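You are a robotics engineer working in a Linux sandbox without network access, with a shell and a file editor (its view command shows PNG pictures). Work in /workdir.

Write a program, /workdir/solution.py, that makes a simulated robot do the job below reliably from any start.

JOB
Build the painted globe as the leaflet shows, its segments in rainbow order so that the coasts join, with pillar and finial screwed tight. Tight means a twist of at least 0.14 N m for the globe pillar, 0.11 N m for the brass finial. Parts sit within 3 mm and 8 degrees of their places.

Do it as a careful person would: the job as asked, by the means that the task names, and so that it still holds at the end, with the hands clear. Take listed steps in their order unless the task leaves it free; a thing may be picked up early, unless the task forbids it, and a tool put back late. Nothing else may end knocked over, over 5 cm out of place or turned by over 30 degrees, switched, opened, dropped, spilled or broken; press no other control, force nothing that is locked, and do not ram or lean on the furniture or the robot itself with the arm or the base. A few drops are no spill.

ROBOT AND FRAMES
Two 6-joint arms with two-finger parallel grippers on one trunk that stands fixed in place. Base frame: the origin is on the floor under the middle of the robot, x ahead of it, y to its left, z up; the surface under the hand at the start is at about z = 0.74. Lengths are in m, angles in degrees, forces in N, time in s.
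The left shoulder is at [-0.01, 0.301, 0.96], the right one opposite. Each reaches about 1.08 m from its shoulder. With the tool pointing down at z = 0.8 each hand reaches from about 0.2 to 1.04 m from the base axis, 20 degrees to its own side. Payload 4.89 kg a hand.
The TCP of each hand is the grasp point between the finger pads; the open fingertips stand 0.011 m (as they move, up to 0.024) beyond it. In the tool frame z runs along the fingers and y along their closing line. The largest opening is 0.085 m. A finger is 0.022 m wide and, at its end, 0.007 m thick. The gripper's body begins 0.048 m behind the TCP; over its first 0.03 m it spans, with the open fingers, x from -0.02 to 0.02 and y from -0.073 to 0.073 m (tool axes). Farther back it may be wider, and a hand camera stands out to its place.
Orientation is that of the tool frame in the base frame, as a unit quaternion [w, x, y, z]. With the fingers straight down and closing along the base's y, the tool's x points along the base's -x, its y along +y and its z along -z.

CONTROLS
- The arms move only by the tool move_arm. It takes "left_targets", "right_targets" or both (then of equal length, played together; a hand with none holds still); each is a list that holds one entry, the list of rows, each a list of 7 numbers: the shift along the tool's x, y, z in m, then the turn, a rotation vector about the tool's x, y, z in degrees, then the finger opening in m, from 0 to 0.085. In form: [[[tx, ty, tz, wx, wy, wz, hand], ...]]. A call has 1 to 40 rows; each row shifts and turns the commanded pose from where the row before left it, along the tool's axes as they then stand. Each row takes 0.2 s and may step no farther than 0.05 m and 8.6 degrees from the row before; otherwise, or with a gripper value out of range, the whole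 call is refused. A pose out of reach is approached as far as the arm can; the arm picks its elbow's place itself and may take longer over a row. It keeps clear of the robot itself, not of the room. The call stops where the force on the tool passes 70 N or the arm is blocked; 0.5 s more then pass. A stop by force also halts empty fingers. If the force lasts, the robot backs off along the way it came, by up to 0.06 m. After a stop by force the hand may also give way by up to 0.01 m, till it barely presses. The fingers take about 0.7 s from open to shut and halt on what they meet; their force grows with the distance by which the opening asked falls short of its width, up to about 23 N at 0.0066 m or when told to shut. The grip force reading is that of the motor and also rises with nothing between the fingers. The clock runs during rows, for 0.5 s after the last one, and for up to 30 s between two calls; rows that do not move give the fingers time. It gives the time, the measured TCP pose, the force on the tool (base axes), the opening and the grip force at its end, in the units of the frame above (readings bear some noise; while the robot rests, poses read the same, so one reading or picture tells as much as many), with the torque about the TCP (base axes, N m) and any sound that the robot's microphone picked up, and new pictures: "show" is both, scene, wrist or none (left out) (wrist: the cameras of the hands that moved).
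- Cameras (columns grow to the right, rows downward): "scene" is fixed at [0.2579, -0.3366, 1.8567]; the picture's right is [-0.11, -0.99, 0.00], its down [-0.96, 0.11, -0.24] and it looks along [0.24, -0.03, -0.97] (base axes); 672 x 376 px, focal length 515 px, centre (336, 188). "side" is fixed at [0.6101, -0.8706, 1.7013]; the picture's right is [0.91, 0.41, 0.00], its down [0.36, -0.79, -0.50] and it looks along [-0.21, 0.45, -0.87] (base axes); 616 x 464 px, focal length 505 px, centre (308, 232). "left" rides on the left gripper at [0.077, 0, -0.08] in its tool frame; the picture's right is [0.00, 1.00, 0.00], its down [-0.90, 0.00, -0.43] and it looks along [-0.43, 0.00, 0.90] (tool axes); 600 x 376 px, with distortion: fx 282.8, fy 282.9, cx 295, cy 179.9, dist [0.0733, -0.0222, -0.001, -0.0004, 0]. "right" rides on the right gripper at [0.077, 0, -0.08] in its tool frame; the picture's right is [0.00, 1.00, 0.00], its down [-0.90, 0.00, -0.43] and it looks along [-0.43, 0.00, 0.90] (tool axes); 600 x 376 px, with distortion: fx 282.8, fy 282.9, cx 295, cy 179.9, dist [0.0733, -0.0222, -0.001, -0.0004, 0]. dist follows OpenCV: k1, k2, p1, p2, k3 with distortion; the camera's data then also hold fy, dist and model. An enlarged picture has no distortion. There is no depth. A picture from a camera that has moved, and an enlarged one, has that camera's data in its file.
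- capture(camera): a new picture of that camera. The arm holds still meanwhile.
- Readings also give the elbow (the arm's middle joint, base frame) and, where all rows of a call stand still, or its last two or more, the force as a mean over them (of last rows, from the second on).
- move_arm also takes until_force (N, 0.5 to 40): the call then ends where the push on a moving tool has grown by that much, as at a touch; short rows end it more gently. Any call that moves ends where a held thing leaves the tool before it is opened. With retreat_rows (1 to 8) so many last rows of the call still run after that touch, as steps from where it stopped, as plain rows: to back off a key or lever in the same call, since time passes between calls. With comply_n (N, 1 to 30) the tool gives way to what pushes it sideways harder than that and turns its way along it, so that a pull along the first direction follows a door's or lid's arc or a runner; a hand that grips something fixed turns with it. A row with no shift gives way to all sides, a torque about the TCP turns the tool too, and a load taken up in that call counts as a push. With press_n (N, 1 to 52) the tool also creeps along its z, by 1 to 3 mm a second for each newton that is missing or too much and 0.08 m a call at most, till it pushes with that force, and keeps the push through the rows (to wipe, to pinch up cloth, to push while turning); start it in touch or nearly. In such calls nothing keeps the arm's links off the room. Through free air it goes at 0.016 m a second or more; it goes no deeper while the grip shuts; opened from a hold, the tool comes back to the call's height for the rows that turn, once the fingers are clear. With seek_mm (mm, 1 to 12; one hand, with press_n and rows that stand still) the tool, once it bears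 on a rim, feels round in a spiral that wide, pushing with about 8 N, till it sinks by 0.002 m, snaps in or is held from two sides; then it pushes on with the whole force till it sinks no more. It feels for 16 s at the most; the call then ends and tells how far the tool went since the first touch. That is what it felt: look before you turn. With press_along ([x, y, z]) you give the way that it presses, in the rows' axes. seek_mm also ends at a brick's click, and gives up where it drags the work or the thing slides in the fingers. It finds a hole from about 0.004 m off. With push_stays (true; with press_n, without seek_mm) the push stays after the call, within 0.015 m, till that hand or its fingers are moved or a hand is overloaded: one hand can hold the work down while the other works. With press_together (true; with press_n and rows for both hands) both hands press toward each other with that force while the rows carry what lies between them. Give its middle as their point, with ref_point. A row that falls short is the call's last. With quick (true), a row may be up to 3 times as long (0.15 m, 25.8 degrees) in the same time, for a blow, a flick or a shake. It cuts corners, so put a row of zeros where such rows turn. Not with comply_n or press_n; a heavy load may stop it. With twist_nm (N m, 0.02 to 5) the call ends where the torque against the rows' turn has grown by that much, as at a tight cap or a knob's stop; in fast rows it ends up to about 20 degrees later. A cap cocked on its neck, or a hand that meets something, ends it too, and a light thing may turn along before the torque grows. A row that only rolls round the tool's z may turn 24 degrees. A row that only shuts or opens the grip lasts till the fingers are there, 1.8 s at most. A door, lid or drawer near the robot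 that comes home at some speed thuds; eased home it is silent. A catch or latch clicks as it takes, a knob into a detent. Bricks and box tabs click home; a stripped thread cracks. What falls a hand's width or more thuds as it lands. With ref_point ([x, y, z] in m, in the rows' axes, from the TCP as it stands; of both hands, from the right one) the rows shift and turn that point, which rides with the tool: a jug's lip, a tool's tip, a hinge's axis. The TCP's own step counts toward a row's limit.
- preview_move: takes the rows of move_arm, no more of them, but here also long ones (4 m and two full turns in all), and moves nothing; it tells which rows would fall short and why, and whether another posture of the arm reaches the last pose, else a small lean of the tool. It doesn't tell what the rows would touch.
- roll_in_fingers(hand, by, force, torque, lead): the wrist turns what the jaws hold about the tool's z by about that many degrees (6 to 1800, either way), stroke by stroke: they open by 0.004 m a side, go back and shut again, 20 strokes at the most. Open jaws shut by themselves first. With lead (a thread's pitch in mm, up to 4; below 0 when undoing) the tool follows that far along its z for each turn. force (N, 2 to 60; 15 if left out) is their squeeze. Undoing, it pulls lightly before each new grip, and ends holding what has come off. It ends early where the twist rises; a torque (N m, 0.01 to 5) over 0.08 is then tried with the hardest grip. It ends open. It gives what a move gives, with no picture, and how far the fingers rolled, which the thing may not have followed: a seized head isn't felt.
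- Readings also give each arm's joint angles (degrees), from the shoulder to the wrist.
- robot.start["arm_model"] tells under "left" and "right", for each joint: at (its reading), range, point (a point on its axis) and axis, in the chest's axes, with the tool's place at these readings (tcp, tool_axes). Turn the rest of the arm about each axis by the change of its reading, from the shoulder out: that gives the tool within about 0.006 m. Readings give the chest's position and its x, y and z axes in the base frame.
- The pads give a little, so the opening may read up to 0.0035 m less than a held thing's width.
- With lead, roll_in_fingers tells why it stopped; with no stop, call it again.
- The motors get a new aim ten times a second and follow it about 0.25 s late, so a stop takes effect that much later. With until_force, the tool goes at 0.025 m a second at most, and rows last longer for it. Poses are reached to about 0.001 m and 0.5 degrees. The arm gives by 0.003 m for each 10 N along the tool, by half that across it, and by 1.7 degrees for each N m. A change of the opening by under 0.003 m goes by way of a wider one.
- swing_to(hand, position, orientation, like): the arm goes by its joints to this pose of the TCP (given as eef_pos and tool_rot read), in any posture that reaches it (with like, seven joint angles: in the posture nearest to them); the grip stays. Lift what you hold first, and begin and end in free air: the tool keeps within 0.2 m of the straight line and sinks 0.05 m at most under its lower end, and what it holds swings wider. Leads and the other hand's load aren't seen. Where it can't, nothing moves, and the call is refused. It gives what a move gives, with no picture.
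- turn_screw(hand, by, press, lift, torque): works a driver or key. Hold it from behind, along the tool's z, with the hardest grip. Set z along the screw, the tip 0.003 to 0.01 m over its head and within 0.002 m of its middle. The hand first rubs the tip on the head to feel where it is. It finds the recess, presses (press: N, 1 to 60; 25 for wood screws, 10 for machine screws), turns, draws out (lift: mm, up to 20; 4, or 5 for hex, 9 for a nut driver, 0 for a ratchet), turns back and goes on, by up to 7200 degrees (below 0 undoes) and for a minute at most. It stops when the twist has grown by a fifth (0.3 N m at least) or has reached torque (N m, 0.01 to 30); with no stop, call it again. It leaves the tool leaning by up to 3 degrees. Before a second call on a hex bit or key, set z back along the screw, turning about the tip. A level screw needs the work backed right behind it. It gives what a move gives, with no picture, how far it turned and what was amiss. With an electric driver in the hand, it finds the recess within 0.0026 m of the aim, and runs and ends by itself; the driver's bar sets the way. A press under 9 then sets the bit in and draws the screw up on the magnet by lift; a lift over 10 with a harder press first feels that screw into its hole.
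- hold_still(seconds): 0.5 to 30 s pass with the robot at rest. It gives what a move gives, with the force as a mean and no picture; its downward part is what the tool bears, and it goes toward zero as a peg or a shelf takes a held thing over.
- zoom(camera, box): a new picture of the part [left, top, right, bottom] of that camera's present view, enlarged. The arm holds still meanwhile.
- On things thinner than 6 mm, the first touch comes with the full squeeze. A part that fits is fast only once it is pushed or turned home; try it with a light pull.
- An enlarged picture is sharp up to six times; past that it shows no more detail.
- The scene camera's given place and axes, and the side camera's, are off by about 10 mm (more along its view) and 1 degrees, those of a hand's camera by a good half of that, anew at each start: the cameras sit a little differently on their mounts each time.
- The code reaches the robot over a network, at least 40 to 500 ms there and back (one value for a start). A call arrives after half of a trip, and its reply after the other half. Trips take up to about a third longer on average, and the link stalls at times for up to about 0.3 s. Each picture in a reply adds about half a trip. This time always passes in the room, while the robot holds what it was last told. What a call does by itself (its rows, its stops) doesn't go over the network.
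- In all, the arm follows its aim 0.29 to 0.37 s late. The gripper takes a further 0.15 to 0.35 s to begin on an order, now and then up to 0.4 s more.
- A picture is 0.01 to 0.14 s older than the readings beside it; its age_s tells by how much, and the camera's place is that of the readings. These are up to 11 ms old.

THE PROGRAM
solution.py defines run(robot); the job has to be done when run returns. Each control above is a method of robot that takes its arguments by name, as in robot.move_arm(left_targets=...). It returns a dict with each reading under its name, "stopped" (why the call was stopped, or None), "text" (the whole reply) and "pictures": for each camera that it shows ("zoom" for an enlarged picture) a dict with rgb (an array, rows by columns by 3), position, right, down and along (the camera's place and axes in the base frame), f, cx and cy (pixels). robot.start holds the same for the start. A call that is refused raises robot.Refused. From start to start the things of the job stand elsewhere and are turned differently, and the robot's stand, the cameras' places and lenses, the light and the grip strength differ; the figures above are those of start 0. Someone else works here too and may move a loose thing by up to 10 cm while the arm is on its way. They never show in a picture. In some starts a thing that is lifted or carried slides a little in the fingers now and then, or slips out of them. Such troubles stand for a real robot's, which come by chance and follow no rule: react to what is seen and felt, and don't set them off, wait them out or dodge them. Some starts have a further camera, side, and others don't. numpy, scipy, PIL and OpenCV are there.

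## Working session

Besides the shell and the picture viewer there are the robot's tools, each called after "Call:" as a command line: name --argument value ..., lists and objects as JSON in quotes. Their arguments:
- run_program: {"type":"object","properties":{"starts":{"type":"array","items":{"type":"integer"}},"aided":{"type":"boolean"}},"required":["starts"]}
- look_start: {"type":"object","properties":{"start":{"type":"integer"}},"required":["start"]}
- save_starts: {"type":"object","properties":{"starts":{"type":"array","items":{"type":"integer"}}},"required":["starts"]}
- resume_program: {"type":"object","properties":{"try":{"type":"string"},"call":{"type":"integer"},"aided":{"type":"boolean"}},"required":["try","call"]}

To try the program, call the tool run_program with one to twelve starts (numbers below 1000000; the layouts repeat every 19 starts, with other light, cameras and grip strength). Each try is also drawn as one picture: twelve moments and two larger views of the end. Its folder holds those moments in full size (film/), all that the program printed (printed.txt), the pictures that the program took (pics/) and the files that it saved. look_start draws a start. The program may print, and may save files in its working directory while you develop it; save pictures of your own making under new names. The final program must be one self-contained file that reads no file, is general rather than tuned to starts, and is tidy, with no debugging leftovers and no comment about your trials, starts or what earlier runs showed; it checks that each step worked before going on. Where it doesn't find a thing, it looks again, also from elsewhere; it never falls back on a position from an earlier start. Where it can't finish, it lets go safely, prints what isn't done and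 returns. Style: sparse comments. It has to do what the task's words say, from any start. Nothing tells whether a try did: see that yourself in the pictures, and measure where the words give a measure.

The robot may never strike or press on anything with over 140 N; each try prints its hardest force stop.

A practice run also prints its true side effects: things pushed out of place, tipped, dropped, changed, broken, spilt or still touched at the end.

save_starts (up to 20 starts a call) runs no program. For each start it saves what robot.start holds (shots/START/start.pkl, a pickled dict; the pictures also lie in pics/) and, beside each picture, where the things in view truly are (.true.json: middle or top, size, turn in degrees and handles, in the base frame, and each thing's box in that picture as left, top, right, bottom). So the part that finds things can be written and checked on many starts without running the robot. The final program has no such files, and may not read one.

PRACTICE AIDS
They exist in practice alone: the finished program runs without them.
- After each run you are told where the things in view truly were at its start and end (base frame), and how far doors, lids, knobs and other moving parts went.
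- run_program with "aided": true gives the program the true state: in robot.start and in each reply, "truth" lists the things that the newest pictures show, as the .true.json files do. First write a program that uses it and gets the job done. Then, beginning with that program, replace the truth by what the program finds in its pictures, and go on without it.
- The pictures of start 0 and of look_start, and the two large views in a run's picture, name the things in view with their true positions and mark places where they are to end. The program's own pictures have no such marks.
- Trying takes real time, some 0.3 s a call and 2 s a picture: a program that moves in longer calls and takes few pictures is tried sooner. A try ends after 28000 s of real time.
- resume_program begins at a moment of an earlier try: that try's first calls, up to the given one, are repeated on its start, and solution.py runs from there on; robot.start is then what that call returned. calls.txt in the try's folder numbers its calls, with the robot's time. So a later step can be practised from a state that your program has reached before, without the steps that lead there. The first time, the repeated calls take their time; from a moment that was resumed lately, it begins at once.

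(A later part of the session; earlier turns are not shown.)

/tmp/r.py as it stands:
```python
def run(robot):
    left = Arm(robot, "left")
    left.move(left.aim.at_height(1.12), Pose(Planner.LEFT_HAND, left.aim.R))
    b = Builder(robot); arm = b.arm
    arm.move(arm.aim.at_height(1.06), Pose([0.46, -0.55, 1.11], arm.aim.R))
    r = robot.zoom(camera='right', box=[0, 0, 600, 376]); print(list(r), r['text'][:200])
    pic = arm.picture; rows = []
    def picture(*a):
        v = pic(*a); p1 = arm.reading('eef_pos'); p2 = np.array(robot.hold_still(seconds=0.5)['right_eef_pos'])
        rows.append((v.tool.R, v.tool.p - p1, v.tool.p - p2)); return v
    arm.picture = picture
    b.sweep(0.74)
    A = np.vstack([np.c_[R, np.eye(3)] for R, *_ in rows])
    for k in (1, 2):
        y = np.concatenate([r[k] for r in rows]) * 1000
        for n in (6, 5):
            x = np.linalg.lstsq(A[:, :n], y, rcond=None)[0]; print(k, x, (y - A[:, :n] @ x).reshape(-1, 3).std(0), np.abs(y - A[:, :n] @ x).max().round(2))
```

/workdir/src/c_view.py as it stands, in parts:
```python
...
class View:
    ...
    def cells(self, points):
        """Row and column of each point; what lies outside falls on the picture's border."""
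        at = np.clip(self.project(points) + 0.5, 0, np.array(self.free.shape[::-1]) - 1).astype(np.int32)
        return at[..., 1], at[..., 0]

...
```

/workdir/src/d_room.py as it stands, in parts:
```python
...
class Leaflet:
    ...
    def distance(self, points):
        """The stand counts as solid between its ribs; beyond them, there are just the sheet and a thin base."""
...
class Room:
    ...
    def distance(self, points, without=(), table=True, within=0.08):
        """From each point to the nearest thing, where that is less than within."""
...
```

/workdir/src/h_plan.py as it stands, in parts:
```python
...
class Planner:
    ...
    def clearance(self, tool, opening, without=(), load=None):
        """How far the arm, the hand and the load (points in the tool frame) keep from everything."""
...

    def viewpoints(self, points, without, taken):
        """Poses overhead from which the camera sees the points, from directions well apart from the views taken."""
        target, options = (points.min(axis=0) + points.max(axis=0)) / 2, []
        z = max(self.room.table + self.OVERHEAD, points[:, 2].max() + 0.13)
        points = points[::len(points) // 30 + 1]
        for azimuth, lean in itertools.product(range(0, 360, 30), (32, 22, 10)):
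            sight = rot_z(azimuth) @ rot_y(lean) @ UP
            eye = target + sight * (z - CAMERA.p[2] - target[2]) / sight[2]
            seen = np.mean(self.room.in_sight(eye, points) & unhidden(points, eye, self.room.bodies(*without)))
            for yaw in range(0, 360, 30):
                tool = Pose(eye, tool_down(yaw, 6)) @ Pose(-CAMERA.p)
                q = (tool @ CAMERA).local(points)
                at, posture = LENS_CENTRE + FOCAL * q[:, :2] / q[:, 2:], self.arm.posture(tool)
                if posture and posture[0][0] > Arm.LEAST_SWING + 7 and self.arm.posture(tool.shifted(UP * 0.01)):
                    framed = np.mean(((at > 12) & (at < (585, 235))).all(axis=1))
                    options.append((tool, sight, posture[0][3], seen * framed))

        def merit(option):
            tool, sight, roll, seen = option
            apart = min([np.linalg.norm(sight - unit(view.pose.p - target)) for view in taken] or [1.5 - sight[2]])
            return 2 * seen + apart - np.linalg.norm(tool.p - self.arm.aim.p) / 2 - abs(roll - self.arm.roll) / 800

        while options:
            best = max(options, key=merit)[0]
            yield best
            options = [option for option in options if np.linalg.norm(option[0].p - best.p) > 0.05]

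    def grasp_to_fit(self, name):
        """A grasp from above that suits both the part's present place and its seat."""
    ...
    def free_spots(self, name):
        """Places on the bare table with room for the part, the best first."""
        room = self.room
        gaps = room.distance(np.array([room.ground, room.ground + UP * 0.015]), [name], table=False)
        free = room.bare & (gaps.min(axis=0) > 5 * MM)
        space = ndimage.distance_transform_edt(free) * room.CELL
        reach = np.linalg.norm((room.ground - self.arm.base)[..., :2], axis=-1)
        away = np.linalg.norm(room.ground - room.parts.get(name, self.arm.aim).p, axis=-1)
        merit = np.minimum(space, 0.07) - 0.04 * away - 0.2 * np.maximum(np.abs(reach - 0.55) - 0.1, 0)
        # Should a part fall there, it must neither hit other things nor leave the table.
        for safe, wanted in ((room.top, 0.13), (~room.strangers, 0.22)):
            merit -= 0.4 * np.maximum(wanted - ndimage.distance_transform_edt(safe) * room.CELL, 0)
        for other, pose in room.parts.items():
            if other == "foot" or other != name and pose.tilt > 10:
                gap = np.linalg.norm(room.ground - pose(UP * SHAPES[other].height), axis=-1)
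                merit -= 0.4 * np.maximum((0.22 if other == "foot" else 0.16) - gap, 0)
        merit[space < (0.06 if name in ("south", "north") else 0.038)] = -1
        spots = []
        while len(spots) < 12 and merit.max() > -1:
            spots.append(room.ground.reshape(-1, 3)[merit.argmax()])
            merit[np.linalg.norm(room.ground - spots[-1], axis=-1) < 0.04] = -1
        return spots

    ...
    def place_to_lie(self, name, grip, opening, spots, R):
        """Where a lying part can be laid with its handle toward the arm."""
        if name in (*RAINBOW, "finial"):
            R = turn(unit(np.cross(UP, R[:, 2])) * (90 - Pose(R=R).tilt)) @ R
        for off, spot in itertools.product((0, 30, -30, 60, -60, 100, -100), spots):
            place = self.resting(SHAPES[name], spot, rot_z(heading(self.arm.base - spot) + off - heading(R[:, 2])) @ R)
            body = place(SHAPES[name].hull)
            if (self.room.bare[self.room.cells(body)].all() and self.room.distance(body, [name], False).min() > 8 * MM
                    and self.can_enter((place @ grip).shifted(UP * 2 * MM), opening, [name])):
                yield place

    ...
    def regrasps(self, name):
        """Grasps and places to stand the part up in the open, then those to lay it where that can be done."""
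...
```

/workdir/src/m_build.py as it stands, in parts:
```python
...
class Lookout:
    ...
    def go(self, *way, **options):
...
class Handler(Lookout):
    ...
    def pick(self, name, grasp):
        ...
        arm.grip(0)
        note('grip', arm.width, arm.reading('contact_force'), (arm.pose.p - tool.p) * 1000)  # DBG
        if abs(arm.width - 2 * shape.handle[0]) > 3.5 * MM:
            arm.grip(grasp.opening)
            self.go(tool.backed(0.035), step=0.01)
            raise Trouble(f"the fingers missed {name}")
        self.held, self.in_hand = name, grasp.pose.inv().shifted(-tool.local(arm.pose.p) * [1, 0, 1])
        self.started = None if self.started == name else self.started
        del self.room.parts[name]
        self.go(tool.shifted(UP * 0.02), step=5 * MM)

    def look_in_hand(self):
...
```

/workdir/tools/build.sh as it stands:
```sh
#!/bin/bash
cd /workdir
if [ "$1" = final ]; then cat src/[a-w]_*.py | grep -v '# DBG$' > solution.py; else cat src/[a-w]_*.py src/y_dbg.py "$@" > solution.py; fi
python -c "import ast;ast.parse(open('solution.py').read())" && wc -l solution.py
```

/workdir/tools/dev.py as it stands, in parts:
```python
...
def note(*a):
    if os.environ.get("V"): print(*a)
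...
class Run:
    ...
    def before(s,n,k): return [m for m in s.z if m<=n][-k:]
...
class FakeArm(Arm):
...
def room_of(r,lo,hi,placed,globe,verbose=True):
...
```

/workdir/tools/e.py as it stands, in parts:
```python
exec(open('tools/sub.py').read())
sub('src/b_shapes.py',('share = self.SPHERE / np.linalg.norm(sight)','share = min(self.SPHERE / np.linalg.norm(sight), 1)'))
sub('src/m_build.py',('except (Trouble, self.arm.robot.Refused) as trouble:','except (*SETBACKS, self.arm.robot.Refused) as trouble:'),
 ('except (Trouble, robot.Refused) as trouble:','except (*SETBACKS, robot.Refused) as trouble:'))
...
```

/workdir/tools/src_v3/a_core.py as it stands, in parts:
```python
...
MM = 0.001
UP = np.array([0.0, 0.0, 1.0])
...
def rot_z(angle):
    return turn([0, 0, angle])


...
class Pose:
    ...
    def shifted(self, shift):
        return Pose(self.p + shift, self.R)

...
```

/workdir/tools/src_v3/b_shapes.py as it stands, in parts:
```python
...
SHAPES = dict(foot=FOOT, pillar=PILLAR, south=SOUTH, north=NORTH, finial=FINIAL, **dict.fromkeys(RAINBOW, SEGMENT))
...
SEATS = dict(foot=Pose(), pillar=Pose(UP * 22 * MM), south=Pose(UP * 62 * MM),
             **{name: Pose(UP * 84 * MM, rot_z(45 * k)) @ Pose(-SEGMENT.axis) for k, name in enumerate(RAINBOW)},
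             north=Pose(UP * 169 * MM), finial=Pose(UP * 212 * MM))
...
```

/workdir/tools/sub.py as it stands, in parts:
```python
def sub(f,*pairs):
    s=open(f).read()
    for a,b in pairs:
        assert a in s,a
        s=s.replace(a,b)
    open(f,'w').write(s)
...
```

View /workdir/o.png

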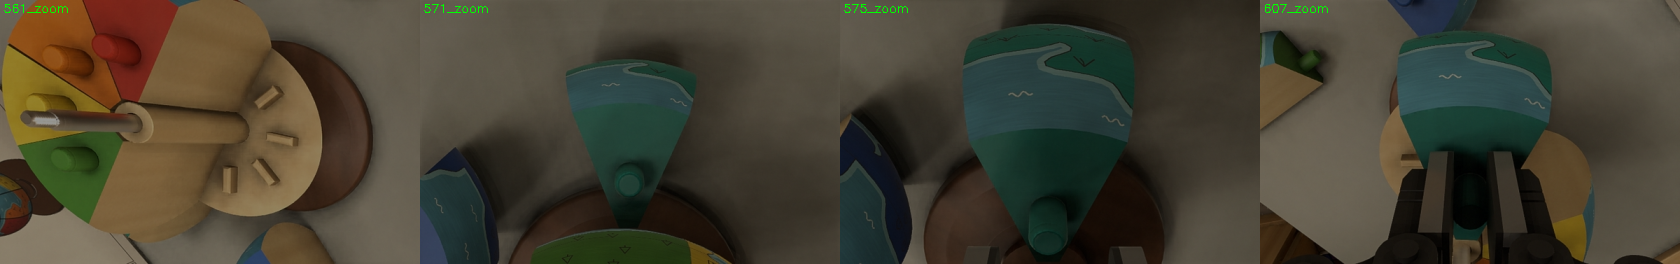

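```bash
cd /workdir && export OMP_NUM_THREADS=1 OPENBLAS_NUM_THREADS=1 && python - <<'E'
exec(open('tools/sub.py').read())
sub('src/h_plan.py',
('''    def viewpoints(self''','''    def way_out(self, name, tool, opening):
        """The least shift aside that lets a part on the table be lifted past whatever overhangs it."""
        body = self.room.parts[name](SHAPES[name].hull)
        enough = min(self.room.distance(body, [name], table=False).min(), 5 * MM) - 2 * MM

        def is_clear(shift):
            steps = np.array([shift / 2, *(shift + UP * z for z in np.arange(0, 0.14, 0.015))]) + UP * 4 * MM
            return (self.room.distance(body + steps[:, None], [name], table=False).min() > enough
                    and all(self.clearance(tool.shifted(step), opening, [name]) > 0 for step in steps))

        shifts = [length * rot_z(angle)[:, 0] for length in (0.012, 0.025, 0.045) for angle in range(0, 360, 30)]
        on_table = name != "pillar" and body[:, 2].min() < self.room.table + 0.04
        return next(filter(is_clear, [np.zeros(3), *shifts] * on_table), np.zeros(3))

    def viewpoints(self'''.replace('* on_table','if on_table else ()')),
("np.array([room.ground, room.ground + UP * 0.015])","np.array([room.ground + UP * z for z in (0, 0.015, 0.125)])"),
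("""            if (self.room.bare[self.room.cells(body)].all() and self.room.distance(body, [name], False).min() > 8 * MM
""","""            gaps = self.room.distance(np.array([body, body + UP * 0.1]), [name], table=False)
            if (self.room.bare[self.room.cells(body)].all() and gaps.min() > 8 * MM
"""))
sub('src/m_build.py',
("""        del self.room.parts[name]
        self.go(tool.shifted(UP * 0.02), step=5 * MM)
""","""        aside = self.plan.way_out(name, tool, round(arm.width, 3))
        del self.room.parts[name]
        if aside.any():
            note('aside', aside * 1000)  # DBG
            self.go(tool.shifted(UP * 4 * MM), tool.shifted(UP * 4 * MM + aside), step=5 * MM, until_force=6)
        self.go(arm.aim.shifted(UP * 0.02), step=5 * MM)
"""))
E
cat > /tmp/a.py <<'E'
exec(open('tools/dev.py').read())
r=Run('037_start135'); zs=r.before(489,18)
room,V=room_of(r,zs[0],489,7,Pose([.5074,-.2092,.7385],rot_z(-132.3)),False); room.table=.7385
P=Planner(FakeArm(),room)
for n,p in room.parts.items():
    if n in list(SEATS)[7:]:
        g=P.grasp_to_fit(n) or next(P.regrasps(n))[0]; t=time.time(); print(n,g.lean,P.way_out(n,p@g.pose,round(2*SHAPES[n].handle[0],3))*1000,time.time()-t)
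E
python /tmp/a.py; echo "_resume(9,0.493,-0.403,-139,10)" > /tmp/r.py && bash tools/build.sh /tmp/r.py
```

```text
north 0 [0. 0. 0.] 0.019432544708251953
teal -10 [12.  0.  0.] 0.0269620418548584
blue 0 [0. 0. 0.] 0.01957869529724121
purple -10 [0. 0. 0.] 0.010368108749389648
pink 0 [0. 0. 0.] 0.009581804275512695
finial -120 [0. 0. 0.] 0.009760856628417969
1947 solution.py
```

Call:
resume_program --try "033_start131" --call 545

```text
start 131: the program ran to its end; ended at 1370 s after 185 calls; force stops 0; side effects: none; picture: runs/040_start131/film.png
truly, at the start (base frame, m): weighted globe foot middle [0.497, -0.4, 0.757], turned -90.0 degrees; south cap middle [0.408, -0.263, 0.793], turned -2.0 degrees; red globe segment middle [0.44, -0.058, 0.79], turned -92.0 degrees; orange globe segment middle [0.636, -0.563, 0.77], turned 144.0 degrees; yellow globe segment middle [0.434, -0.763, 0.79], turned 1.0 degrees; green globe segment middle [0.577, -0.163, 0.799], turned 47.0 degrees; teal globe segment middle [0.597, -0.78, 0.79], turned 77.0 degrees; blue globe segment middle [0.379, -0.366, 0.79], turned -8.0 degrees; purple globe segment middle [0.731, -0.131, 0.79], turned -54.0 degrees; pink globe segment middle [0.424, -0.66, 0.799], turned 115.0 degrees; north cap middle [0.406, -0.53, 0.761], turned -90.0 degrees; globe pillar middle [0.609, -0.33, 0.84], turned 66.0 degrees; brass finial middle [0.531, -0.254, 0.754], turned 73.0 degrees; drying board middle [0.483, -0.648, 0.749], turned -90.0 degrees; green tree wheel middle [0.512, 0.05, 0.748], turned -163.0 degrees; yellow road wheel middle [0.607, 0.08, 0.748], turned -129.0 degrees
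truly, at the end (base frame, m): weighted globe foot middle [0.493, -0.403, 0.757], turned -96.0 degrees; south cap middle [0.493, -0.403, 0.855], turned -4.0 degrees; red globe segment middle [0.463, -0.429, 0.874], turned -139.0 degrees; orange globe segment middle [0.49, -0.442, 0.874], turned -94.0 degrees; yellow globe segment middle [0.519, -0.433, 0.874], turned -49.0 degrees; green globe segment middle [0.533, -0.406, 0.874], turned -3.0 degrees; teal globe segment middle [0.523, -0.377, 0.874], turned 42.0 degrees; blue globe segment middle [0.496, -0.364, 0.874], turned 86.0 degrees; purple globe segment middle [0.467, -0.373, 0.874], turned 130.0 degrees; pink globe segment middle [0.424, -0.66, 0.799], turned 115.0 degrees; north cap middle [0.406, -0.53, 0.761], turned -90.0 degrees; globe pillar middle [0.493, -0.403, 0.862], turned 70.0 degrees; brass finial middle [0.531, -0.254, 0.754], turned 73.0 degrees; leaflet middle [0.773, -0.411, 0.873], turned -89.0 degrees; drying board middle [0.483, -0.648, 0.749], turned -90.0 degrees; lighthouse tower middle [0.558, 0.684, 0.762], turned -175.0 degrees
The globe is built.
```

```bash
cd /workdir && grep -v "leaflet\|finial" runs/040_start131/log.txt | cut -c1-150 | head -40; bash tools/build.sh
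```

```text
[38 1062s] align [-0.05 -0.03  0.32] [0.53 0.62 0.  ]
[38 1062s] survey 18 795 [8.44 1.27 4.99] [ 0.05 -0.12  0.67]
[38 1062s]   north [([0.406, -0.529, 0.739], 0, 0.92), ([0.494, -0.402, 0.908], 0, 0.04)]
[38 1062s]   purple [([0.801, -0.139, 0.78], 89, 0.37), ([0.8, -0.14, 0.781], 90, 0.31)]
[38 1062s]   pink [([0.428, -0.67, 0.748], 1, 0.83), ([0.524, -0.627, 0.775], 96, 0.34)]
[47 1089s]   choose purple [([0.801, -0.141, 0.779], 90, 0.66), ([0.801, -0.141, 0.779], 90, 0.66), ([0.797, -0.144, 0.781], 92, 0.28)]
[65 1117s] globe [-0.09 -0.13 -0.25] -0.1 0.83 [ 493.79 -402.41  739.49] -139.1
[65 1117s] tops [0.81, 0.85, 0.82, 0.84, 0.8, 0.85]
[74 1131s] locate purple 3 0.66 [ 801.18 -141.    779.62] 90.4
[76 1151s] drag purple 28 0.05114590645619197 [-0.03  0.02  0.  ]
[78 1156s]   pinch 0.049 6.6
[90 1176s] locate purple 3 0.69 [ 770.82 -123.88  780.9 ] 92.4
[92 1194s] drag purple 20 0.04758251343941835 [-0.08  0.04  0.  ]
[94 1199s]   pinch 0.051 32.8
[106 1222s] locate purple 3 0.76 [691.32 -80.36 781.16] 92.4
[107 1222s] shift purple tool tilt 18 20 [ 0.66 -0.23  0.78] 90 [ 16.17  -4.76 -16.92  74.03] [  5.09  19.56  -4.27 168.18]
[110 1229s] hover purple [-0.28 -0.36  0.03] 0.99 lean -110 contact 0.007 0.0248
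[112 1234s] grip 0.0106 [-0.1  0.2  1.3] [ 0.2   0.64 -0.27]
[116 1243s] in hand purple [ 0.05 -0.35  5.68] [ 0.68 -1.   -1.78] 0.98 (0, 0)
[119 1250s] put down [ 1.1 -0.3  0.2] -0.2401226660773137
[130 1268s] locate purple 3 0.66 [ 656.36 -231.05  780.64] 92.3
[131 1268s] shift purple tool tilt 34 60 [ 0.6  -0.24  0.74] 0 [  3.16 -33.63  -0.7  162.8 ] [ 10.63 -59.13 -12.97   7.64]
[134 1274s] hover purple [ 0.02 -0.06  0.7 ] 0.95 lean -60 contact 0.0095 0.0248
[136 1279s] grip 0.0108 [ 0.2  0.1 -0.1] [-0.84  0.44 -0.76]
[140 1288s] in hand purple [ 0.61 -0.17  0.15] [-0.94 -0.41 -0.79] 1.0 (0, 0)
[143 1295s] put down [-0.4 -0.1  0.1] 0.08596420634121582
[154 1314s] locate purple 3 0.86 [ 598.67 -241.34  739.49] 0.2
[157 1319s] hover purple [ 0.53 -0.31  0.06] 0.94 lean 0 contact 0.011 0.0248
[159 1324s] grip 0.0108 [ 1.3 -0.4 -1.1] [-0.37 -0.22 -0.14]
[164 1335s] in hand purple [-0.14 -0.09  0.36] [-0.01  0.04  0.13] 0.92 (0, 0)
[165 1335s] line up [-0.24  0.09  0.  ] -0.2 0.81 [ 493.55 -402.32  739.7 ] cam-pose [-0.3   0.21  0.18] aim [ 0.06  0.31 -0.89]
[169 1345s] sink -0.2 [-0.4  -0.31 -0.3 ] [ 0.73 -0.23 -0.3 ] [0.37 0.36]
[183 1366s] globe [ 0.01 -0.13  0.  ] 0.1 0.82 [ 493.68 -402.5   739.7 ] -139.0
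[183 1366s] tops [0.8, 0.85, 0.82, 0.85, 0.78, 0.85]
[183 1366s] inspect purple [ 0.49  0.54 -0.24] [ 0.1   0.22 -0.71] 0.91
The globe is built.
1946 solution.py
```

Call:
run_program --starts '[135,136,142,144,145,146,147,148,149,150,151,152]'

```text
start 135: the program ran to its end; ended at 1520 s after 881 calls; force stops 0; side effects: none; picture: runs/041_start135/film.png
truly, at the start (base frame, m): weighted globe foot middle [0.497, -0.25, 0.757], turned -90.0 degrees; south cap middle [0.406, -0.116, 0.793], turned -93.0 degrees; red globe segment middle [0.557, 0.107, 0.79], turned -17.0 degrees; orange globe segment middle [0.558, -0.526, 0.799], turned -96.0 degrees; yellow globe segment middle [0.491, -0.649, 0.79], turned 56.0 degrees; green globe segment middle [0.421, 0.113, 0.79], turned -120.0 degrees; teal globe segment middle [0.603, -0.212, 0.79], turned -1.0 degrees; blue globe segment middle [0.558, -0.122, 0.79], turned -71.0 degrees; purple globe segment middle [0.793, -0.02, 0.79], turned 101.0 degrees; pink globe segment middle [0.646, -0.582, 0.79], turned 60.0 degrees; north cap middle [0.407, -0.381, 0.761], turned -90.0 degrees; globe pillar middle [0.51, -0.394, 0.84], turned -25.0 degrees; brass finial middle [0.404, -0.27, 0.754], turned -6.0 degrees; drying board middle [0.497, 0.0, 0.749], turned -90.0 degrees; drying board middle [0.497, -0.5, 0.749], turned -90.0 degrees; green tree wheel middle [0.512, 0.2, 0.748], turned -163.0 degrees
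truly, at the end (base frame, m): weighted globe foot middle [0.497, -0.25, 0.757], turned -90.0 degrees; south cap middle [0.497, -0.25, 0.855], turned -95.0 degrees; red globe segment middle [0.467, -0.276, 0.874], turned -139.0 degrees; orange globe segment middle [0.493, -0.29, 0.874], turned -95.0 degrees; yellow globe segment middle [0.522, -0.281, 0.874], turned -50.0 degrees; green globe segment middle [0.536, -0.254, 0.874], turned -4.0 degrees; teal globe segment middle [0.527, -0.225, 0.874], turned 40.0 degrees; blue globe segment middle [0.5, -0.211, 0.874], turned 86.0 degrees; purple globe segment middle [0.472, -0.22, 0.874], turned 130.0 degrees; pink globe segment middle [0.458, -0.247, 0.874], turned 175.0 degrees; north cap middle [0.496, -0.25, 0.931], turned -93.0 degrees; globe pillar middle [0.497, -0.25, 0.862], turned -14.0 degrees; brass finial middle [0.497, -0.25, 0.967], turned -36.0 degrees; drying board middle [0.497, -0.001, 0.749], turned -90.0 degrees; green tree wheel middle [0.512, 0.2, 0.748], turned -163.0 degrees; leaflet middle [0.778, -0.268, 0.873], turned -86.0 degrees
Looking again: green slipped out of the fingers
Looking again: purple slipped out of the fingers
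The globe is built.

start 136: the program ran to its end; ended at 1395 s after 870 calls; force stops 0; side effects: none; picture: runs/041_start136/film.png
truly, at the start (base frame, m): weighted globe foot middle [0.589, -0.358, 0.757], turned 93.0 degrees; south cap middle [0.555, -0.198, 0.793], turned -97.0 degrees; red globe segment middle [0.434, -0.247, 0.79], turned 24.0 degrees; orange globe segment middle [0.648, -0.526, 0.799], turned 144.0 degrees; yellow globe segment middle [0.456, -0.657, 0.771], turned -73.0 degrees; green globe segment middle [0.444, -0.154, 0.79], turned -78.0 degrees; teal globe segment middle [0.536, -0.666, 0.79], turned 155.0 degrees; blue globe segment middle [0.411, 0.07, 0.79], turned 89.0 degrees; purple globe segment middle [0.686, -0.075, 0.799], turned 85.0 degrees; pink globe segment middle [0.54, -0.53, 0.799], turned -93.0 degrees; north cap middle [0.422, -0.422, 0.761], turned -90.0 degrees; globe pillar middle [0.559, 0.074, 0.84], turned 172.0 degrees; brass finial middle [0.724, -0.276, 0.754], turned -124.0 degrees; drying board middle [0.547, -0.05, 0.749], turned -90.0 degrees; drying board middle [0.558, -0.547, 0.749], turned -89.0 degrees; green tree wheel middle [0.562, 0.15, 0.748], turned -163.0 degrees
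truly, at the end (base frame, m): weighted globe foot middle [0.589, -0.36, 0.757], turned 91.0 degrees; south cap middle [0.589, -0.36, 0.855], turned -102.0 degrees; red globe segment middle [0.555, -0.381, 0.874], turned -147.0 degrees; orange globe segment middle [0.581, -0.399, 0.874], turned -102.0 degrees; yellow globe segment middle [0.61, -0.393, 0.874], turned -57.0 degrees; green globe segment middle [0.627, -0.368, 0.874], turned -12.0 degrees; teal globe segment middle [0.622, -0.338, 0.874], turned 33.0 degrees; blue globe segment middle [0.597, -0.321, 0.874], turned 78.0 degrees; purple globe segment middle [0.567, -0.327, 0.874], turned 123.0 degrees; pink globe segment middle [0.55, -0.352, 0.874], turned 168.0 degrees; north cap middle [0.589, -0.36, 0.931], turned -88.0 degrees; globe pillar middle [0.589, -0.36, 0.862], turned 176.0 degrees; brass finial middle [0.589, -0.36, 0.967], turned -115.0 degrees; drying board middle [0.558, -0.547, 0.749], turned -89.0 degrees
Looking again: south slipped out of the fingers
The globe is built.

start 142: the program ran to its end; ended at 1432 s after 786 calls; force stops 0; side effects: none; picture: runs/041_start142/film.png
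truly, at the start (base frame, m): weighted globe foot middle [0.578, -0.286, 0.757], turned -112.0 degrees; south cap middle [0.397, -0.213, 0.793], turned -8.0 degrees; red globe segment middle [0.572, 0.114, 0.755], turned 159.0 degrees; orange globe segment middle [0.633, -0.462, 0.799], turned 61.0 degrees; yellow globe segment middle [0.556, -0.604, 0.79], turned 86.0 degrees; green globe segment middle [0.354, 0.121, 0.79], turned 166.0 degrees; teal globe segment middle [0.373, -0.648, 0.79], turned 100.0 degrees; blue globe segment middle [0.411, -0.101, 0.79], turned 173.0 degrees; purple globe segment middle [0.53, -0.096, 0.77], turned -23.0 degrees; pink globe segment middle [0.466, -0.606, 0.79], turned 73.0 degrees; north cap middle [0.411, -0.35, 0.761], turned -87.0 degrees; globe pillar middle [0.63, -0.117, 0.84], turned 160.0 degrees; brass finial middle [0.498, -0.12, 0.754], turned 72.0 degrees; drying board middle [0.497, 0.0, 0.749], turned -90.0 degrees; drying board middle [0.511, -0.49, 0.749], turned -92.0 degrees; black spacer middle [0.427, 0.18, 0.744], turned -180.0 degrees
truly, at the end (base frame, m): weighted globe foot middle [0.577, -0.286, 0.757], turned -146.0 degrees; south cap middle [0.577, -0.287, 0.855], turned -8.0 degrees; red globe segment middle [0.545, -0.311, 0.874], turned -143.0 degrees; orange globe segment middle [0.571, -0.326, 0.874], turned -97.0 degrees; yellow globe segment middle [0.601, -0.319, 0.874], turned -53.0 degrees; green globe segment middle [0.616, -0.293, 0.874], turned -8.0 degrees; teal globe segment middle [0.609, -0.263, 0.874], turned 37.0 degrees; blue globe segment middle [0.583, -0.248, 0.874], turned 82.0 degrees; purple globe segment middle [0.553, -0.255, 0.874], turned 127.0 degrees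; pink globe segment middle [0.538, -0.281, 0.874], turned 172.0 degrees; north cap middle [0.578, -0.287, 0.931], turned -75.0 degrees; globe pillar middle [0.577, -0.286, 0.862], turned 134.0 degrees; brass finial middle [0.577, -0.286, 0.967], turned 77.0 degrees; drying board middle [0.511, -0.49, 0.749], turned -92.0 degrees; leaflet middle [0.817, -0.307, 0.873], turned -92.0 degrees; red hill wheel middle [0.497, 0.48, 0.748], turned -146.0 degrees
The globe is built.

start 144: the program ran to its end; ended at 1434 s after 846 calls; force stops 0; side effects: none; picture: runs/041_start144/film.png
truly, at the start (base frame, m): weighted globe foot middle [0.454, -0.263, 0.757], turned -95.0 degrees; south cap middle [0.34, -0.119, 0.793], turned -87.0 degrees; red globe segment middle [0.368, 0.102, 0.79], turned 89.0 degrees; orange globe segment middle [0.625, -0.596, 0.79], turned 73.0 degrees; yellow globe segment middle [0.507, -0.405, 0.79], turned -75.0 degrees; green globe segment middle [0.542, -0.127, 0.79], turned -176.0 degrees; teal globe segment middle [0.394, -0.612, 0.79], turned -179.0 degrees; blue globe segment middle [0.561, 0.087, 0.79], turned -34.0 degrees; purple globe segment middle [0.512, -0.035, 0.799], turned -81.0 degrees; pink globe segment middle [0.415, -0.398, 0.79], turned -124.0 degrees; north cap middle [0.309, -0.271, 0.761], turned -93.0 degrees; globe pillar middle [0.442, -0.131, 0.84], turned -59.0 degrees; brass finial middle [0.564, -0.332, 0.754], turned 83.0 degrees; drying board middle [0.441, -0.003, 0.749], turned -90.0 degrees; drying board middle [0.447, -0.5, 0.749], turned -90.0 degrees; green tree wheel middle [0.462, 0.2, 0.748], turned -163.0 degrees
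truly, at the end (base frame, m): weighted globe foot middle [0.508, -0.233, 0.757], turned -96.0 degrees; south cap middle [0.508, -0.232, 0.855], turned -90.0 degrees; red globe segment middle [0.48, -0.26, 0.874], turned -135.0 degrees; orange globe segment middle [0.508, -0.272, 0.874], turned -90.0 degrees; yellow globe segment middle [0.536, -0.26, 0.874], turned -45.0 degrees; green globe segment middle [0.548, -0.233, 0.874], turned 0.0 degrees; teal globe segment middle [0.537, -0.204, 0.874], turned 45.0 degrees; blue globe segment middle [0.508, -0.193, 0.874], turned 90.0 degrees; purple globe segment middle [0.48, -0.205, 0.874], turned 135.0 degrees; pink globe segment middle [0.469, -0.233, 0.874], turned -180.0 degrees; north cap middle [0.508, -0.232, 0.931], turned -105.0 degrees; globe pillar middle [0.508, -0.233, 0.862], turned -51.0 degrees; brass finial middle [0.508, -0.233, 0.967], turned 86.0 degrees; drying board middle [0.447, -0.5, 0.749], turned -90.0 degrees; leaflet middle [0.757, -0.27, 0.873], turned -96.0 degrees; red hill wheel middle [0.447, 0.48, 0.748], turned -146.0 degrees
Looking again: the foot's stud is not where it was seen
The globe is built.

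start 145: the program ran to its end; ended at 1309 s after 754 calls; force stops 0; side effects: none; picture: runs/041_start145/film.png
truly, at the start (base frame, m): weighted globe foot middle [0.547, -0.35, 0.757], turned -90.0 degrees; south cap middle [0.447, -0.23, 0.793], turned -90.0 degrees; red globe segment middle [0.436, -0.118, 0.799], turned -10.0 degrees; orange globe segment middle [0.459, -0.673, 0.79], turned 147.0 degrees; yellow globe segment middle [0.425, -0.366, 0.79], turned 84.0 degrees; green globe segment middle [0.557, 0.008, 0.755], turned 7.0 degrees; teal globe segment middle [0.658, -0.403, 0.79], turned 4.0 degrees; blue globe segment middle [0.501, 0.001, 0.79], turned 60.0 degrees; purple globe segment middle [0.665, -0.222, 0.79], turned -173.0 degrees; pink globe segment middle [0.717, -0.689, 0.79], turned -21.0 degrees; north cap middle [0.456, -0.481, 0.761], turned -92.0 degrees; globe pillar middle [0.547, -0.195, 0.84], turned -18.0 degrees; brass finial middle [0.711, -0.307, 0.754], turned 41.0 degrees; green tree wheel middle [0.562, 0.1, 0.748], turned -163.0 degrees; drying board middle [0.547, -0.1, 0.749], turned -90.0 degrees; black spacer middle [0.477, 0.08, 0.744], turned -180.0 degrees
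truly, at the end (base frame, m): weighted globe foot middle [0.548, -0.351, 0.757], turned -93.0 degrees; south cap middle [0.548, -0.351, 0.855], turned -103.0 degrees; red globe segment middle [0.514, -0.373, 0.874], turned -147.0 degrees; orange globe segment middle [0.539, -0.39, 0.874], turned -103.0 degrees; yellow globe segment middle [0.569, -0.385, 0.874], turned -58.0 degrees; green globe segment middle [0.586, -0.36, 0.874], turned -13.0 degrees; teal globe segment middle [0.582, -0.33, 0.874], turned 33.0 degrees; blue globe segment middle [0.557, -0.312, 0.874], turned 78.0 degrees; purple globe segment middle [0.526, -0.318, 0.874], turned 122.0 degrees; pink globe segment middle [0.509, -0.343, 0.874], turned 168.0 degrees; north cap middle [0.548, -0.351, 0.931], turned -90.0 degrees; globe pillar middle [0.548, -0.351, 0.862], turned -11.0 degrees; brass finial middle [0.548, -0.351, 0.967], turned 44.0 degrees
The globe is built.

start 146: the program ran to its end; ended at 1506 s after 816 calls; force stops 0; side effects: none; picture: runs/041_start146/film.png
truly, at the start (base frame, m): weighted globe foot middle [0.606, -0.261, 0.757], turned 67.0 degrees; south cap middle [0.43, -0.18, 0.793], turned -78.0 degrees; red globe segment middle [0.449, 0.059, 0.79], turned -162.0 degrees; orange globe segment middle [0.513, -0.669, 0.79], turned -164.0 degrees; yellow globe segment middle [0.445, -0.301, 0.79], turned -169.0 degrees; green globe segment middle [0.641, -0.121, 0.79], turned 93.0 degrees; teal globe segment middle [0.686, -0.573, 0.799], turned 24.0 degrees; blue globe segment middle [0.782, -0.03, 0.79], turned -60.0 degrees; purple globe segment middle [0.549, 0.045, 0.79], turned -125.0 degrees; pink globe segment middle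 [0.443, -0.576, 0.799], turned 29.0 degrees; north cap middle [0.443, -0.427, 0.761], turned -96.0 degrees; globe pillar middle [0.574, -0.466, 0.84], turned -71.0 degrees; brass finial middle [0.6, -0.409, 0.754], turned -76.0 degrees; drying board middle [0.547, -0.55, 0.749], turned -90.0 degrees; drying board middle [0.547, -0.05, 0.749], turned -90.0 degrees; green tree wheel middle [0.562, 0.15, 0.748], turned -163.0 degrees
truly, at the end (base frame, m): weighted globe foot middle [0.606, -0.261, 0.757], turned 66.0 degrees; south cap middle [0.606, -0.26, 0.855], turned -83.0 degrees; red globe segment middle [0.581, -0.292, 0.874], turned -127.0 degrees; orange globe segment middle [0.611, -0.3, 0.874], turned -83.0 degrees; yellow globe segment middle [0.637, -0.285, 0.874], turned -37.0 degrees; green globe segment middle [0.645, -0.256, 0.874], turned 7.0 degrees; teal globe segment middle [0.63, -0.229, 0.874], turned 52.0 degrees; blue globe segment middle [0.601, -0.221, 0.874], turned 97.0 degrees; purple globe segment middle [0.574, -0.236, 0.874], turned 142.0 degrees; pink globe segment middle [0.567, -0.265, 0.874], turned -173.0 degrees; north cap middle [0.606, -0.26, 0.931], turned -97.0 degrees; globe pillar middle [0.606, -0.261, 0.862], turned -64.0 degrees; brass finial middle [0.606, -0.261, 0.966], turned -80.0 degrees; leaflet middle [0.869, -0.325, 0.873], turned -80.0 degrees; drying board middle [0.547, -0.55, 0.749], turned -90.0 degrees
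Looking again: north slipped out of the fingers
The globe is built.

start 147: the program ran to its end; ended at 1529 s after 953 calls; force stops 0; side effects: none; picture: runs/041_start147/film.png
truly, at the start (base frame, m): weighted globe foot middle [0.547, -0.3, 0.757], turned -90.0 degrees; south cap middle [0.439, -0.168, 0.793], turned -87.0 degrees; red globe segment middle [0.457, -0.04, 0.799], turned 149.0 degrees; orange globe segment middle [0.559, -0.468, 0.79], turned 2.0 degrees; yellow globe segment middle [0.41, -0.293, 0.79], turned 131.0 degrees; green globe segment middle [0.644, -0.179, 0.79], turned -44.0 degrees; teal globe segment middle [0.425, -0.615, 0.799], turned 25.0 degrees; blue globe segment middle [0.468, 0.058, 0.79], turned 59.0 degrees; purple globe segment middle [0.789, -0.006, 0.79], turned -132.0 degrees; pink globe segment middle [0.668, -0.296, 0.79], turned -112.0 degrees; north cap middle [0.441, -0.46, 0.761], turned -99.0 degrees; globe pillar middle [0.567, -0.183, 0.84], turned -88.0 degrees; brass finial middle [0.609, -0.404, 0.754], turned 96.0 degrees; drying board middle [0.547, -0.05, 0.749], turned -90.0 degrees; black spacer middle [0.477, 0.13, 0.744], turned -180.0 degrees; drying board middle [0.575, -0.592, 0.749], turned -93.0 degrees
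truly, at the end (base frame, m): weighted globe foot middle [0.547, -0.302, 0.757], turned -93.0 degrees; south cap middle [0.547, -0.302, 0.855], turned -89.0 degrees; red globe segment middle [0.519, -0.331, 0.874], turned -133.0 degrees; orange globe segment middle [0.548, -0.342, 0.874], turned -89.0 degrees; yellow globe segment middle [0.576, -0.33, 0.874], turned -44.0 degrees; green globe segment middle [0.587, -0.301, 0.874], turned 1.0 degrees; teal globe segment middle [0.575, -0.274, 0.874], turned 47.0 degrees; blue globe segment middle [0.546, -0.263, 0.874], turned 92.0 degrees; purple globe segment middle [0.519, -0.275, 0.874], turned 136.0 degrees; pink globe segment middle [0.507, -0.303, 0.874], turned -178.0 degrees; north cap middle [0.547, -0.302, 0.931], turned -92.0 degrees; globe pillar middle [0.547, -0.302, 0.862], turned -89.0 degrees; brass finial middle [0.547, -0.302, 0.967], turned 93.0 degrees
Looking again: orange slipped out of the fingers
Looking again: green slipped out of the fingers
The globe is built.

start 148: the program ran to its end; ended at 1624 s after 911 calls; force stops 0; side effects: none; picture: runs/041_start148/film.png
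truly, at the start (base frame, m): weighted globe foot middle [0.516, -0.314, 0.757], turned -95.0 degrees; south cap middle [0.371, -0.31, 0.793], turned 77.0 degrees; red globe segment middle [0.599, -0.013, 0.79], turned -159.0 degrees; orange globe segment middle [0.629, -0.335, 0.79], turned 3.0 degrees; yellow globe segment middle [0.6, -0.624, 0.799], turned -97.0 degrees; green globe segment middle [0.472, -0.185, 0.79], turned 79.0 degrees; teal globe segment middle [0.524, -0.725, 0.79], turned 115.0 degrees; blue globe segment middle [0.496, 0.011, 0.79], turned -119.0 degrees; purple globe segment middle [0.415, 0.002, 0.79], turned -88.0 degrees; pink globe segment middle [0.394, -0.712, 0.79], turned 154.0 degrees; north cap middle [0.41, -0.469, 0.761], turned -109.0 degrees; globe pillar middle [0.539, -0.438, 0.84], turned 155.0 degrees; brass finial middle [0.641, -0.695, 0.754], turned 154.0 degrees; drying board middle [0.497, -0.1, 0.749], turned -90.0 degrees; black spacer middle [0.427, 0.08, 0.744], turned -180.0 degrees; green tree wheel middle [0.512, 0.1, 0.748], turned -163.0 degrees
truly, at the end (base frame, m): weighted globe foot middle [0.515, -0.314, 0.757], turned -97.0 degrees; south cap middle [0.515, -0.314, 0.855], turned 74.0 degrees; red globe segment middle [0.48, -0.334, 0.874], turned -151.0 degrees; orange globe segment middle [0.504, -0.353, 0.874], turned -105.0 degrees; yellow globe segment middle [0.534, -0.349, 0.874], turned -61.0 degrees; green globe segment middle [0.553, -0.325, 0.874], turned -16.0 degrees; teal globe segment middle [0.55, -0.295, 0.874], turned 29.0 degrees; blue globe segment middle [0.527, -0.276, 0.874], turned 74.0 degrees; purple globe segment middle [0.496, -0.279, 0.874], turned 119.0 degrees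; pink globe segment middle [0.477, -0.303, 0.874], turned 163.0 degrees; north cap middle [0.515, -0.314, 0.931], turned -101.0 degrees; globe pillar middle [0.515, -0.314, 0.862], turned 162.0 degrees; brass finial middle [0.515, -0.314, 0.967], turned 160.0 degrees; leaflet middle [0.814, -0.372, 0.873], turned -100.0 degrees; drying board middle [0.497, -0.6, 0.749], turned -90.0 degrees
Looking again: yellow slipped out of the fingers
Looking again: purple slipped out of the fingers
The globe is built.

start 149: the program ran to its end; ended at 1344 s after 730 calls; force stops 0; side effects: none; picture: runs/041_start149/film.png
truly, at the start (base frame, m): weighted globe foot middle [0.588, -0.432, 0.757], turned -178.0 degrees; south cap middle [0.438, -0.165, 0.793], turned -89.0 degrees; red globe segment middle [0.536, 0.058, 0.79], turned 173.0 degrees; orange globe segment middle [0.763, -0.612, 0.79], turned -157.0 degrees; yellow globe segment middle [0.432, -0.643, 0.771], turned -111.0 degrees; green globe segment middle [0.552, -0.136, 0.776], turned -116.0 degrees; teal globe segment middle [0.513, -0.674, 0.79], turned -10.0 degrees; blue globe segment middle [0.47, -0.056, 0.799], turned 72.0 degrees; purple globe segment middle [0.604, -0.242, 0.79], turned -76.0 degrees; pink globe segment middle [0.502, -0.312, 0.79], turned -146.0 degrees; north cap middle [0.441, -0.424, 0.761], turned -88.0 degrees; globe pillar middle [0.701, -0.321, 0.84], turned -61.0 degrees; brass finial middle [0.538, -0.168, 0.754], turned 38.0 degrees; drying board middle [0.547, -0.05, 0.749], turned -90.0 degrees; black spacer middle [0.477, 0.13, 0.744], turned -180.0 degrees; green tree wheel middle [0.562, 0.15, 0.748], turned -163.0 degrees
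truly, at the end (base frame, m): weighted globe foot middle [0.589, -0.432, 0.757], turned -179.0 degrees; south cap middle [0.589, -0.432, 0.855], turned -90.0 degrees; red globe segment middle [0.561, -0.46, 0.874], turned -135.0 degrees; orange globe segment middle [0.588, -0.472, 0.874], turned -90.0 degrees; yellow globe segment middle [0.617, -0.461, 0.874], turned -45.0 degrees; green globe segment middle [0.629, -0.432, 0.874], turned 0.0 degrees; teal globe segment middle [0.617, -0.404, 0.874], turned 45.0 degrees; blue globe segment middle [0.589, -0.392, 0.874], turned 90.0 degrees; purple globe segment middle [0.561, -0.404, 0.874], turned 135.0 degrees; pink globe segment middle [0.549, -0.431, 0.874], turned 180.0 degrees; north cap middle [0.589, -0.432, 0.931], turned -95.0 degrees; globe pillar middle [0.589, -0.432, 0.862], turned -50.0 degrees; brass finial middle [0.589, -0.432, 0.967], turned 49.0 degrees; drying board middle [0.547, -0.549, 0.749], turned -90.0 degrees
The globe is built.

start 150: the program ran to its end; ended at 1779 s after 860 calls; force stops 0; side effects: none; picture: runs/041_start150/film.png
truly, at the start (base frame, m): weighted globe foot middle [0.497, -0.4, 0.757], turned -90.0 degrees; south cap middle [0.408, -0.263, 0.793], turned -2.0 degrees; red globe segment middle [0.44, -0.058, 0.79], turned -92.0 degrees; orange globe segment middle [0.636, -0.563, 0.77], turned 144.0 degrees; yellow globe segment middle [0.434, -0.763, 0.79], turned 1.0 degrees; green globe segment middle [0.577, -0.163, 0.799], turned 47.0 degrees; teal globe segment middle [0.597, -0.78, 0.79], turned 77.0 degrees; blue globe segment middle [0.378, -0.366, 0.79], turned -8.0 degrees; purple globe segment middle [0.731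, -0.132, 0.79], turned -54.0 degrees; pink globe segment middle [0.424, -0.661, 0.799], turned 115.0 degrees; north cap middle [0.406, -0.53, 0.761], turned -90.0 degrees; globe pillar middle [0.609, -0.33, 0.84], turned 66.0 degrees; brass finial middle [0.531, -0.254, 0.754], turned 73.0 degrees; drying board middle [0.497, -0.15, 0.749], turned -90.0 degrees; black spacer middle [0.427, 0.03, 0.744], turned 180.0 degrees; green tree wheel middle [0.512, 0.05, 0.748], turned -163.0 degrees
truly, at the end (base frame, m): weighted globe foot middle [0.494, -0.401, 0.757], turned -93.0 degrees; south cap middle [0.494, -0.401, 0.855], turned -4.0 degrees; red globe segment middle [0.463, -0.427, 0.874], turned -139.0 degrees; orange globe segment middle [0.491, -0.44, 0.874], turned -94.0 degrees; yellow globe segment middle [0.52, -0.431, 0.874], turned -49.0 degrees; green globe segment middle [0.533, -0.403, 0.874], turned -5.0 degrees; teal globe segment middle [0.524, -0.375, 0.874], turned 41.0 degrees; blue globe segment middle [0.497, -0.361, 0.874], turned 86.0 degrees; purple globe segment middle [0.468, -0.371, 0.874], turned 131.0 degrees; pink globe segment middle [0.454, -0.398, 0.874], turned 176.0 degrees; north cap middle [0.494, -0.401, 0.931], turned -91.0 degrees; globe pillar middle [0.494, -0.401, 0.862], turned 70.0 degrees; brass finial middle [0.494, -0.401, 0.967], turned 87.0 degrees; drying board middle [0.482, -0.649, 0.749], turned -90.0 degrees; leaflet middle [0.773, -0.411, 0.873], turned -89.0 degrees
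Looking again: finial slipped out of the fingers
The globe is built.

start 151: the program ran to its end; ended at 1487 s after 805 calls; force stops 0; side effects: none; picture: runs/041_start151/film.png
truly, at the start (base frame, m): weighted globe foot middle [0.556, -0.196, 0.757], turned -113.0 degrees; south cap middle [0.357, -0.141, 0.793], turned 91.0 degrees; red globe segment middle [0.398, -0.021, 0.799], turned 114.0 degrees; orange globe segment middle [0.629, -0.343, 0.79], turned -6.0 degrees; yellow globe segment middle [0.381, -0.473, 0.799], turned -84.0 degrees; green globe segment middle [0.522, 0.111, 0.79], turned -97.0 degrees; teal globe segment middle [0.537, -0.411, 0.79], turned 83.0 degrees; blue globe segment middle [0.585, -0.021, 0.799], turned 161.0 degrees; purple globe segment middle [0.628, 0.105, 0.79], turned 62.0 degrees; pink globe segment middle [0.662, -0.605, 0.79], turned 70.0 degrees; north cap middle [0.417, -0.355, 0.761], turned -93.0 degrees; globe pillar middle [0.433, -0.244, 0.84], turned -83.0 degrees; brass finial middle [0.744, -0.541, 0.754], turned 7.0 degrees; drying board middle [0.497, 0.0, 0.749], turned -90.0 degrees; drying board middle [0.497, -0.5, 0.749], turned -90.0 degrees; black spacer middle [0.427, 0.18, 0.744], turned -180.0 degrees
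truly, at the end (base frame, m): weighted globe foot middle [0.556, -0.203, 0.757], turned -132.0 degrees; south cap middle [0.557, -0.203, 0.855], turned 85.0 degrees; red globe segment middle [0.526, -0.229, 0.874], turned -140.0 degrees; orange globe segment middle [0.553, -0.243, 0.874], turned -94.0 degrees; yellow globe segment middle [0.582, -0.233, 0.874], turned -50.0 degrees; green globe segment middle [0.596, -0.207, 0.874], turned -5.0 degrees; teal globe segment middle [0.587, -0.178, 0.874], turned 40.0 degrees; blue globe segment middle [0.56, -0.163, 0.874], turned 85.0 degrees; purple globe segment middle [0.531, -0.172, 0.874], turned 130.0 degrees; pink globe segment middle [0.517, -0.2, 0.874], turned 175.0 degrees; north cap middle [0.556, -0.203, 0.931], turned -89.0 degrees; globe pillar middle [0.556, -0.203, 0.862], turned -95.0 degrees; brass finial middle [0.556, -0.203, 0.966], turned 9.0 degrees; drying board middle [0.497, 0.0, 0.749], turned -90.0 degrees; red hill wheel middle [0.497, 0.48, 0.748], turned -146.0 degrees
The globe is built.

start 152: the program ran to its end; ended at 1436 s after 849 calls; force stops 0; side effects: none; picture: runs/041_start152/film.png
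truly, at the start (base frame, m): weighted globe foot middle [0.543, -0.27, 0.757], turned 86.0 degrees; south cap middle [0.389, -0.166, 0.793], turned 9.0 degrees; red globe segment middle [0.802, -0.016, 0.77], turned 96.0 degrees; orange globe segment middle [0.685, -0.66, 0.79], turned 39.0 degrees; yellow globe segment middle [0.375, -0.305, 0.79], turned 90.0 degrees; green globe segment middle [0.66, 0.062, 0.755], turned -146.0 degrees; teal globe segment middle [0.43, -0.652, 0.79], turned 77.0 degrees; blue globe segment middle [0.419, -0.059, 0.799], turned 177.0 degrees; purple globe segment middle [0.335, 0.033, 0.79], turned -58.0 degrees; pink globe segment middle [0.536, -0.666, 0.79], turned -74.0 degrees; north cap middle [0.403, -0.436, 0.761], turned -87.0 degrees; globe pillar middle [0.473, 0.039, 0.84], turned -34.0 degrees; brass finial middle [0.573, -0.143, 0.754], turned -143.0 degrees; drying board middle [0.497, -0.05, 0.749], turned -90.0 degrees; green tree wheel middle [0.512, 0.15, 0.748], turned -163.0 degrees; black spacer middle [0.427, 0.13, 0.744], turned -180.0 degrees
truly, at the end (base frame, m): weighted globe foot middle [0.542, -0.27, 0.757], turned 85.0 degrees; south cap middle [0.542, -0.27, 0.855], turned 8.0 degrees; red globe segment middle [0.518, -0.302, 0.874], turned -128.0 degrees; orange globe segment middle [0.547, -0.31, 0.874], turned -82.0 degrees; yellow globe segment middle [0.574, -0.295, 0.874], turned -37.0 degrees; green globe segment middle [0.582, -0.265, 0.874], turned 7.0 degrees; teal globe segment middle [0.567, -0.239, 0.874], turned 53.0 degrees; blue globe segment middle [0.537, -0.231, 0.874], turned 97.0 degrees; purple globe segment middle [0.511, -0.246, 0.874], turned 143.0 degrees;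 pink globe segment middle [0.503, -0.275, 0.874], turned -173.0 degrees; north cap middle [0.543, -0.27, 0.931], turned -95.0 degrees; globe pillar middle [0.542, -0.27, 0.862], turned -26.0 degrees; brass finial middle [0.542, -0.27, 0.967], turned -132.0 degrees; leaflet middle [0.808, -0.304, 0.873], turned -78.0 degrees; drying board middle [0.497, -0.55, 0.749], turned -90.0 degrees
Looking again: the fingers missed red
The globe is built.
```

```bash
cd /workdir && bash tools/build.sh final; cp solution.py tools/final_v4.txt; wc solution.py; grep -n "note(\|check(\|DBG\|open(\|imwrite\|savez\|truth" solution.py | head -20; awk 'length>122' solution.py | wc -l; python -c "import ast;ast.parse(open('solution.py').read())"; python -m pyflakes solution.py 2>&1 | head
```

```text
1875 solution.py
 1875 11636 99222 solution.py
0
python3.13: No module named pyflakes
```

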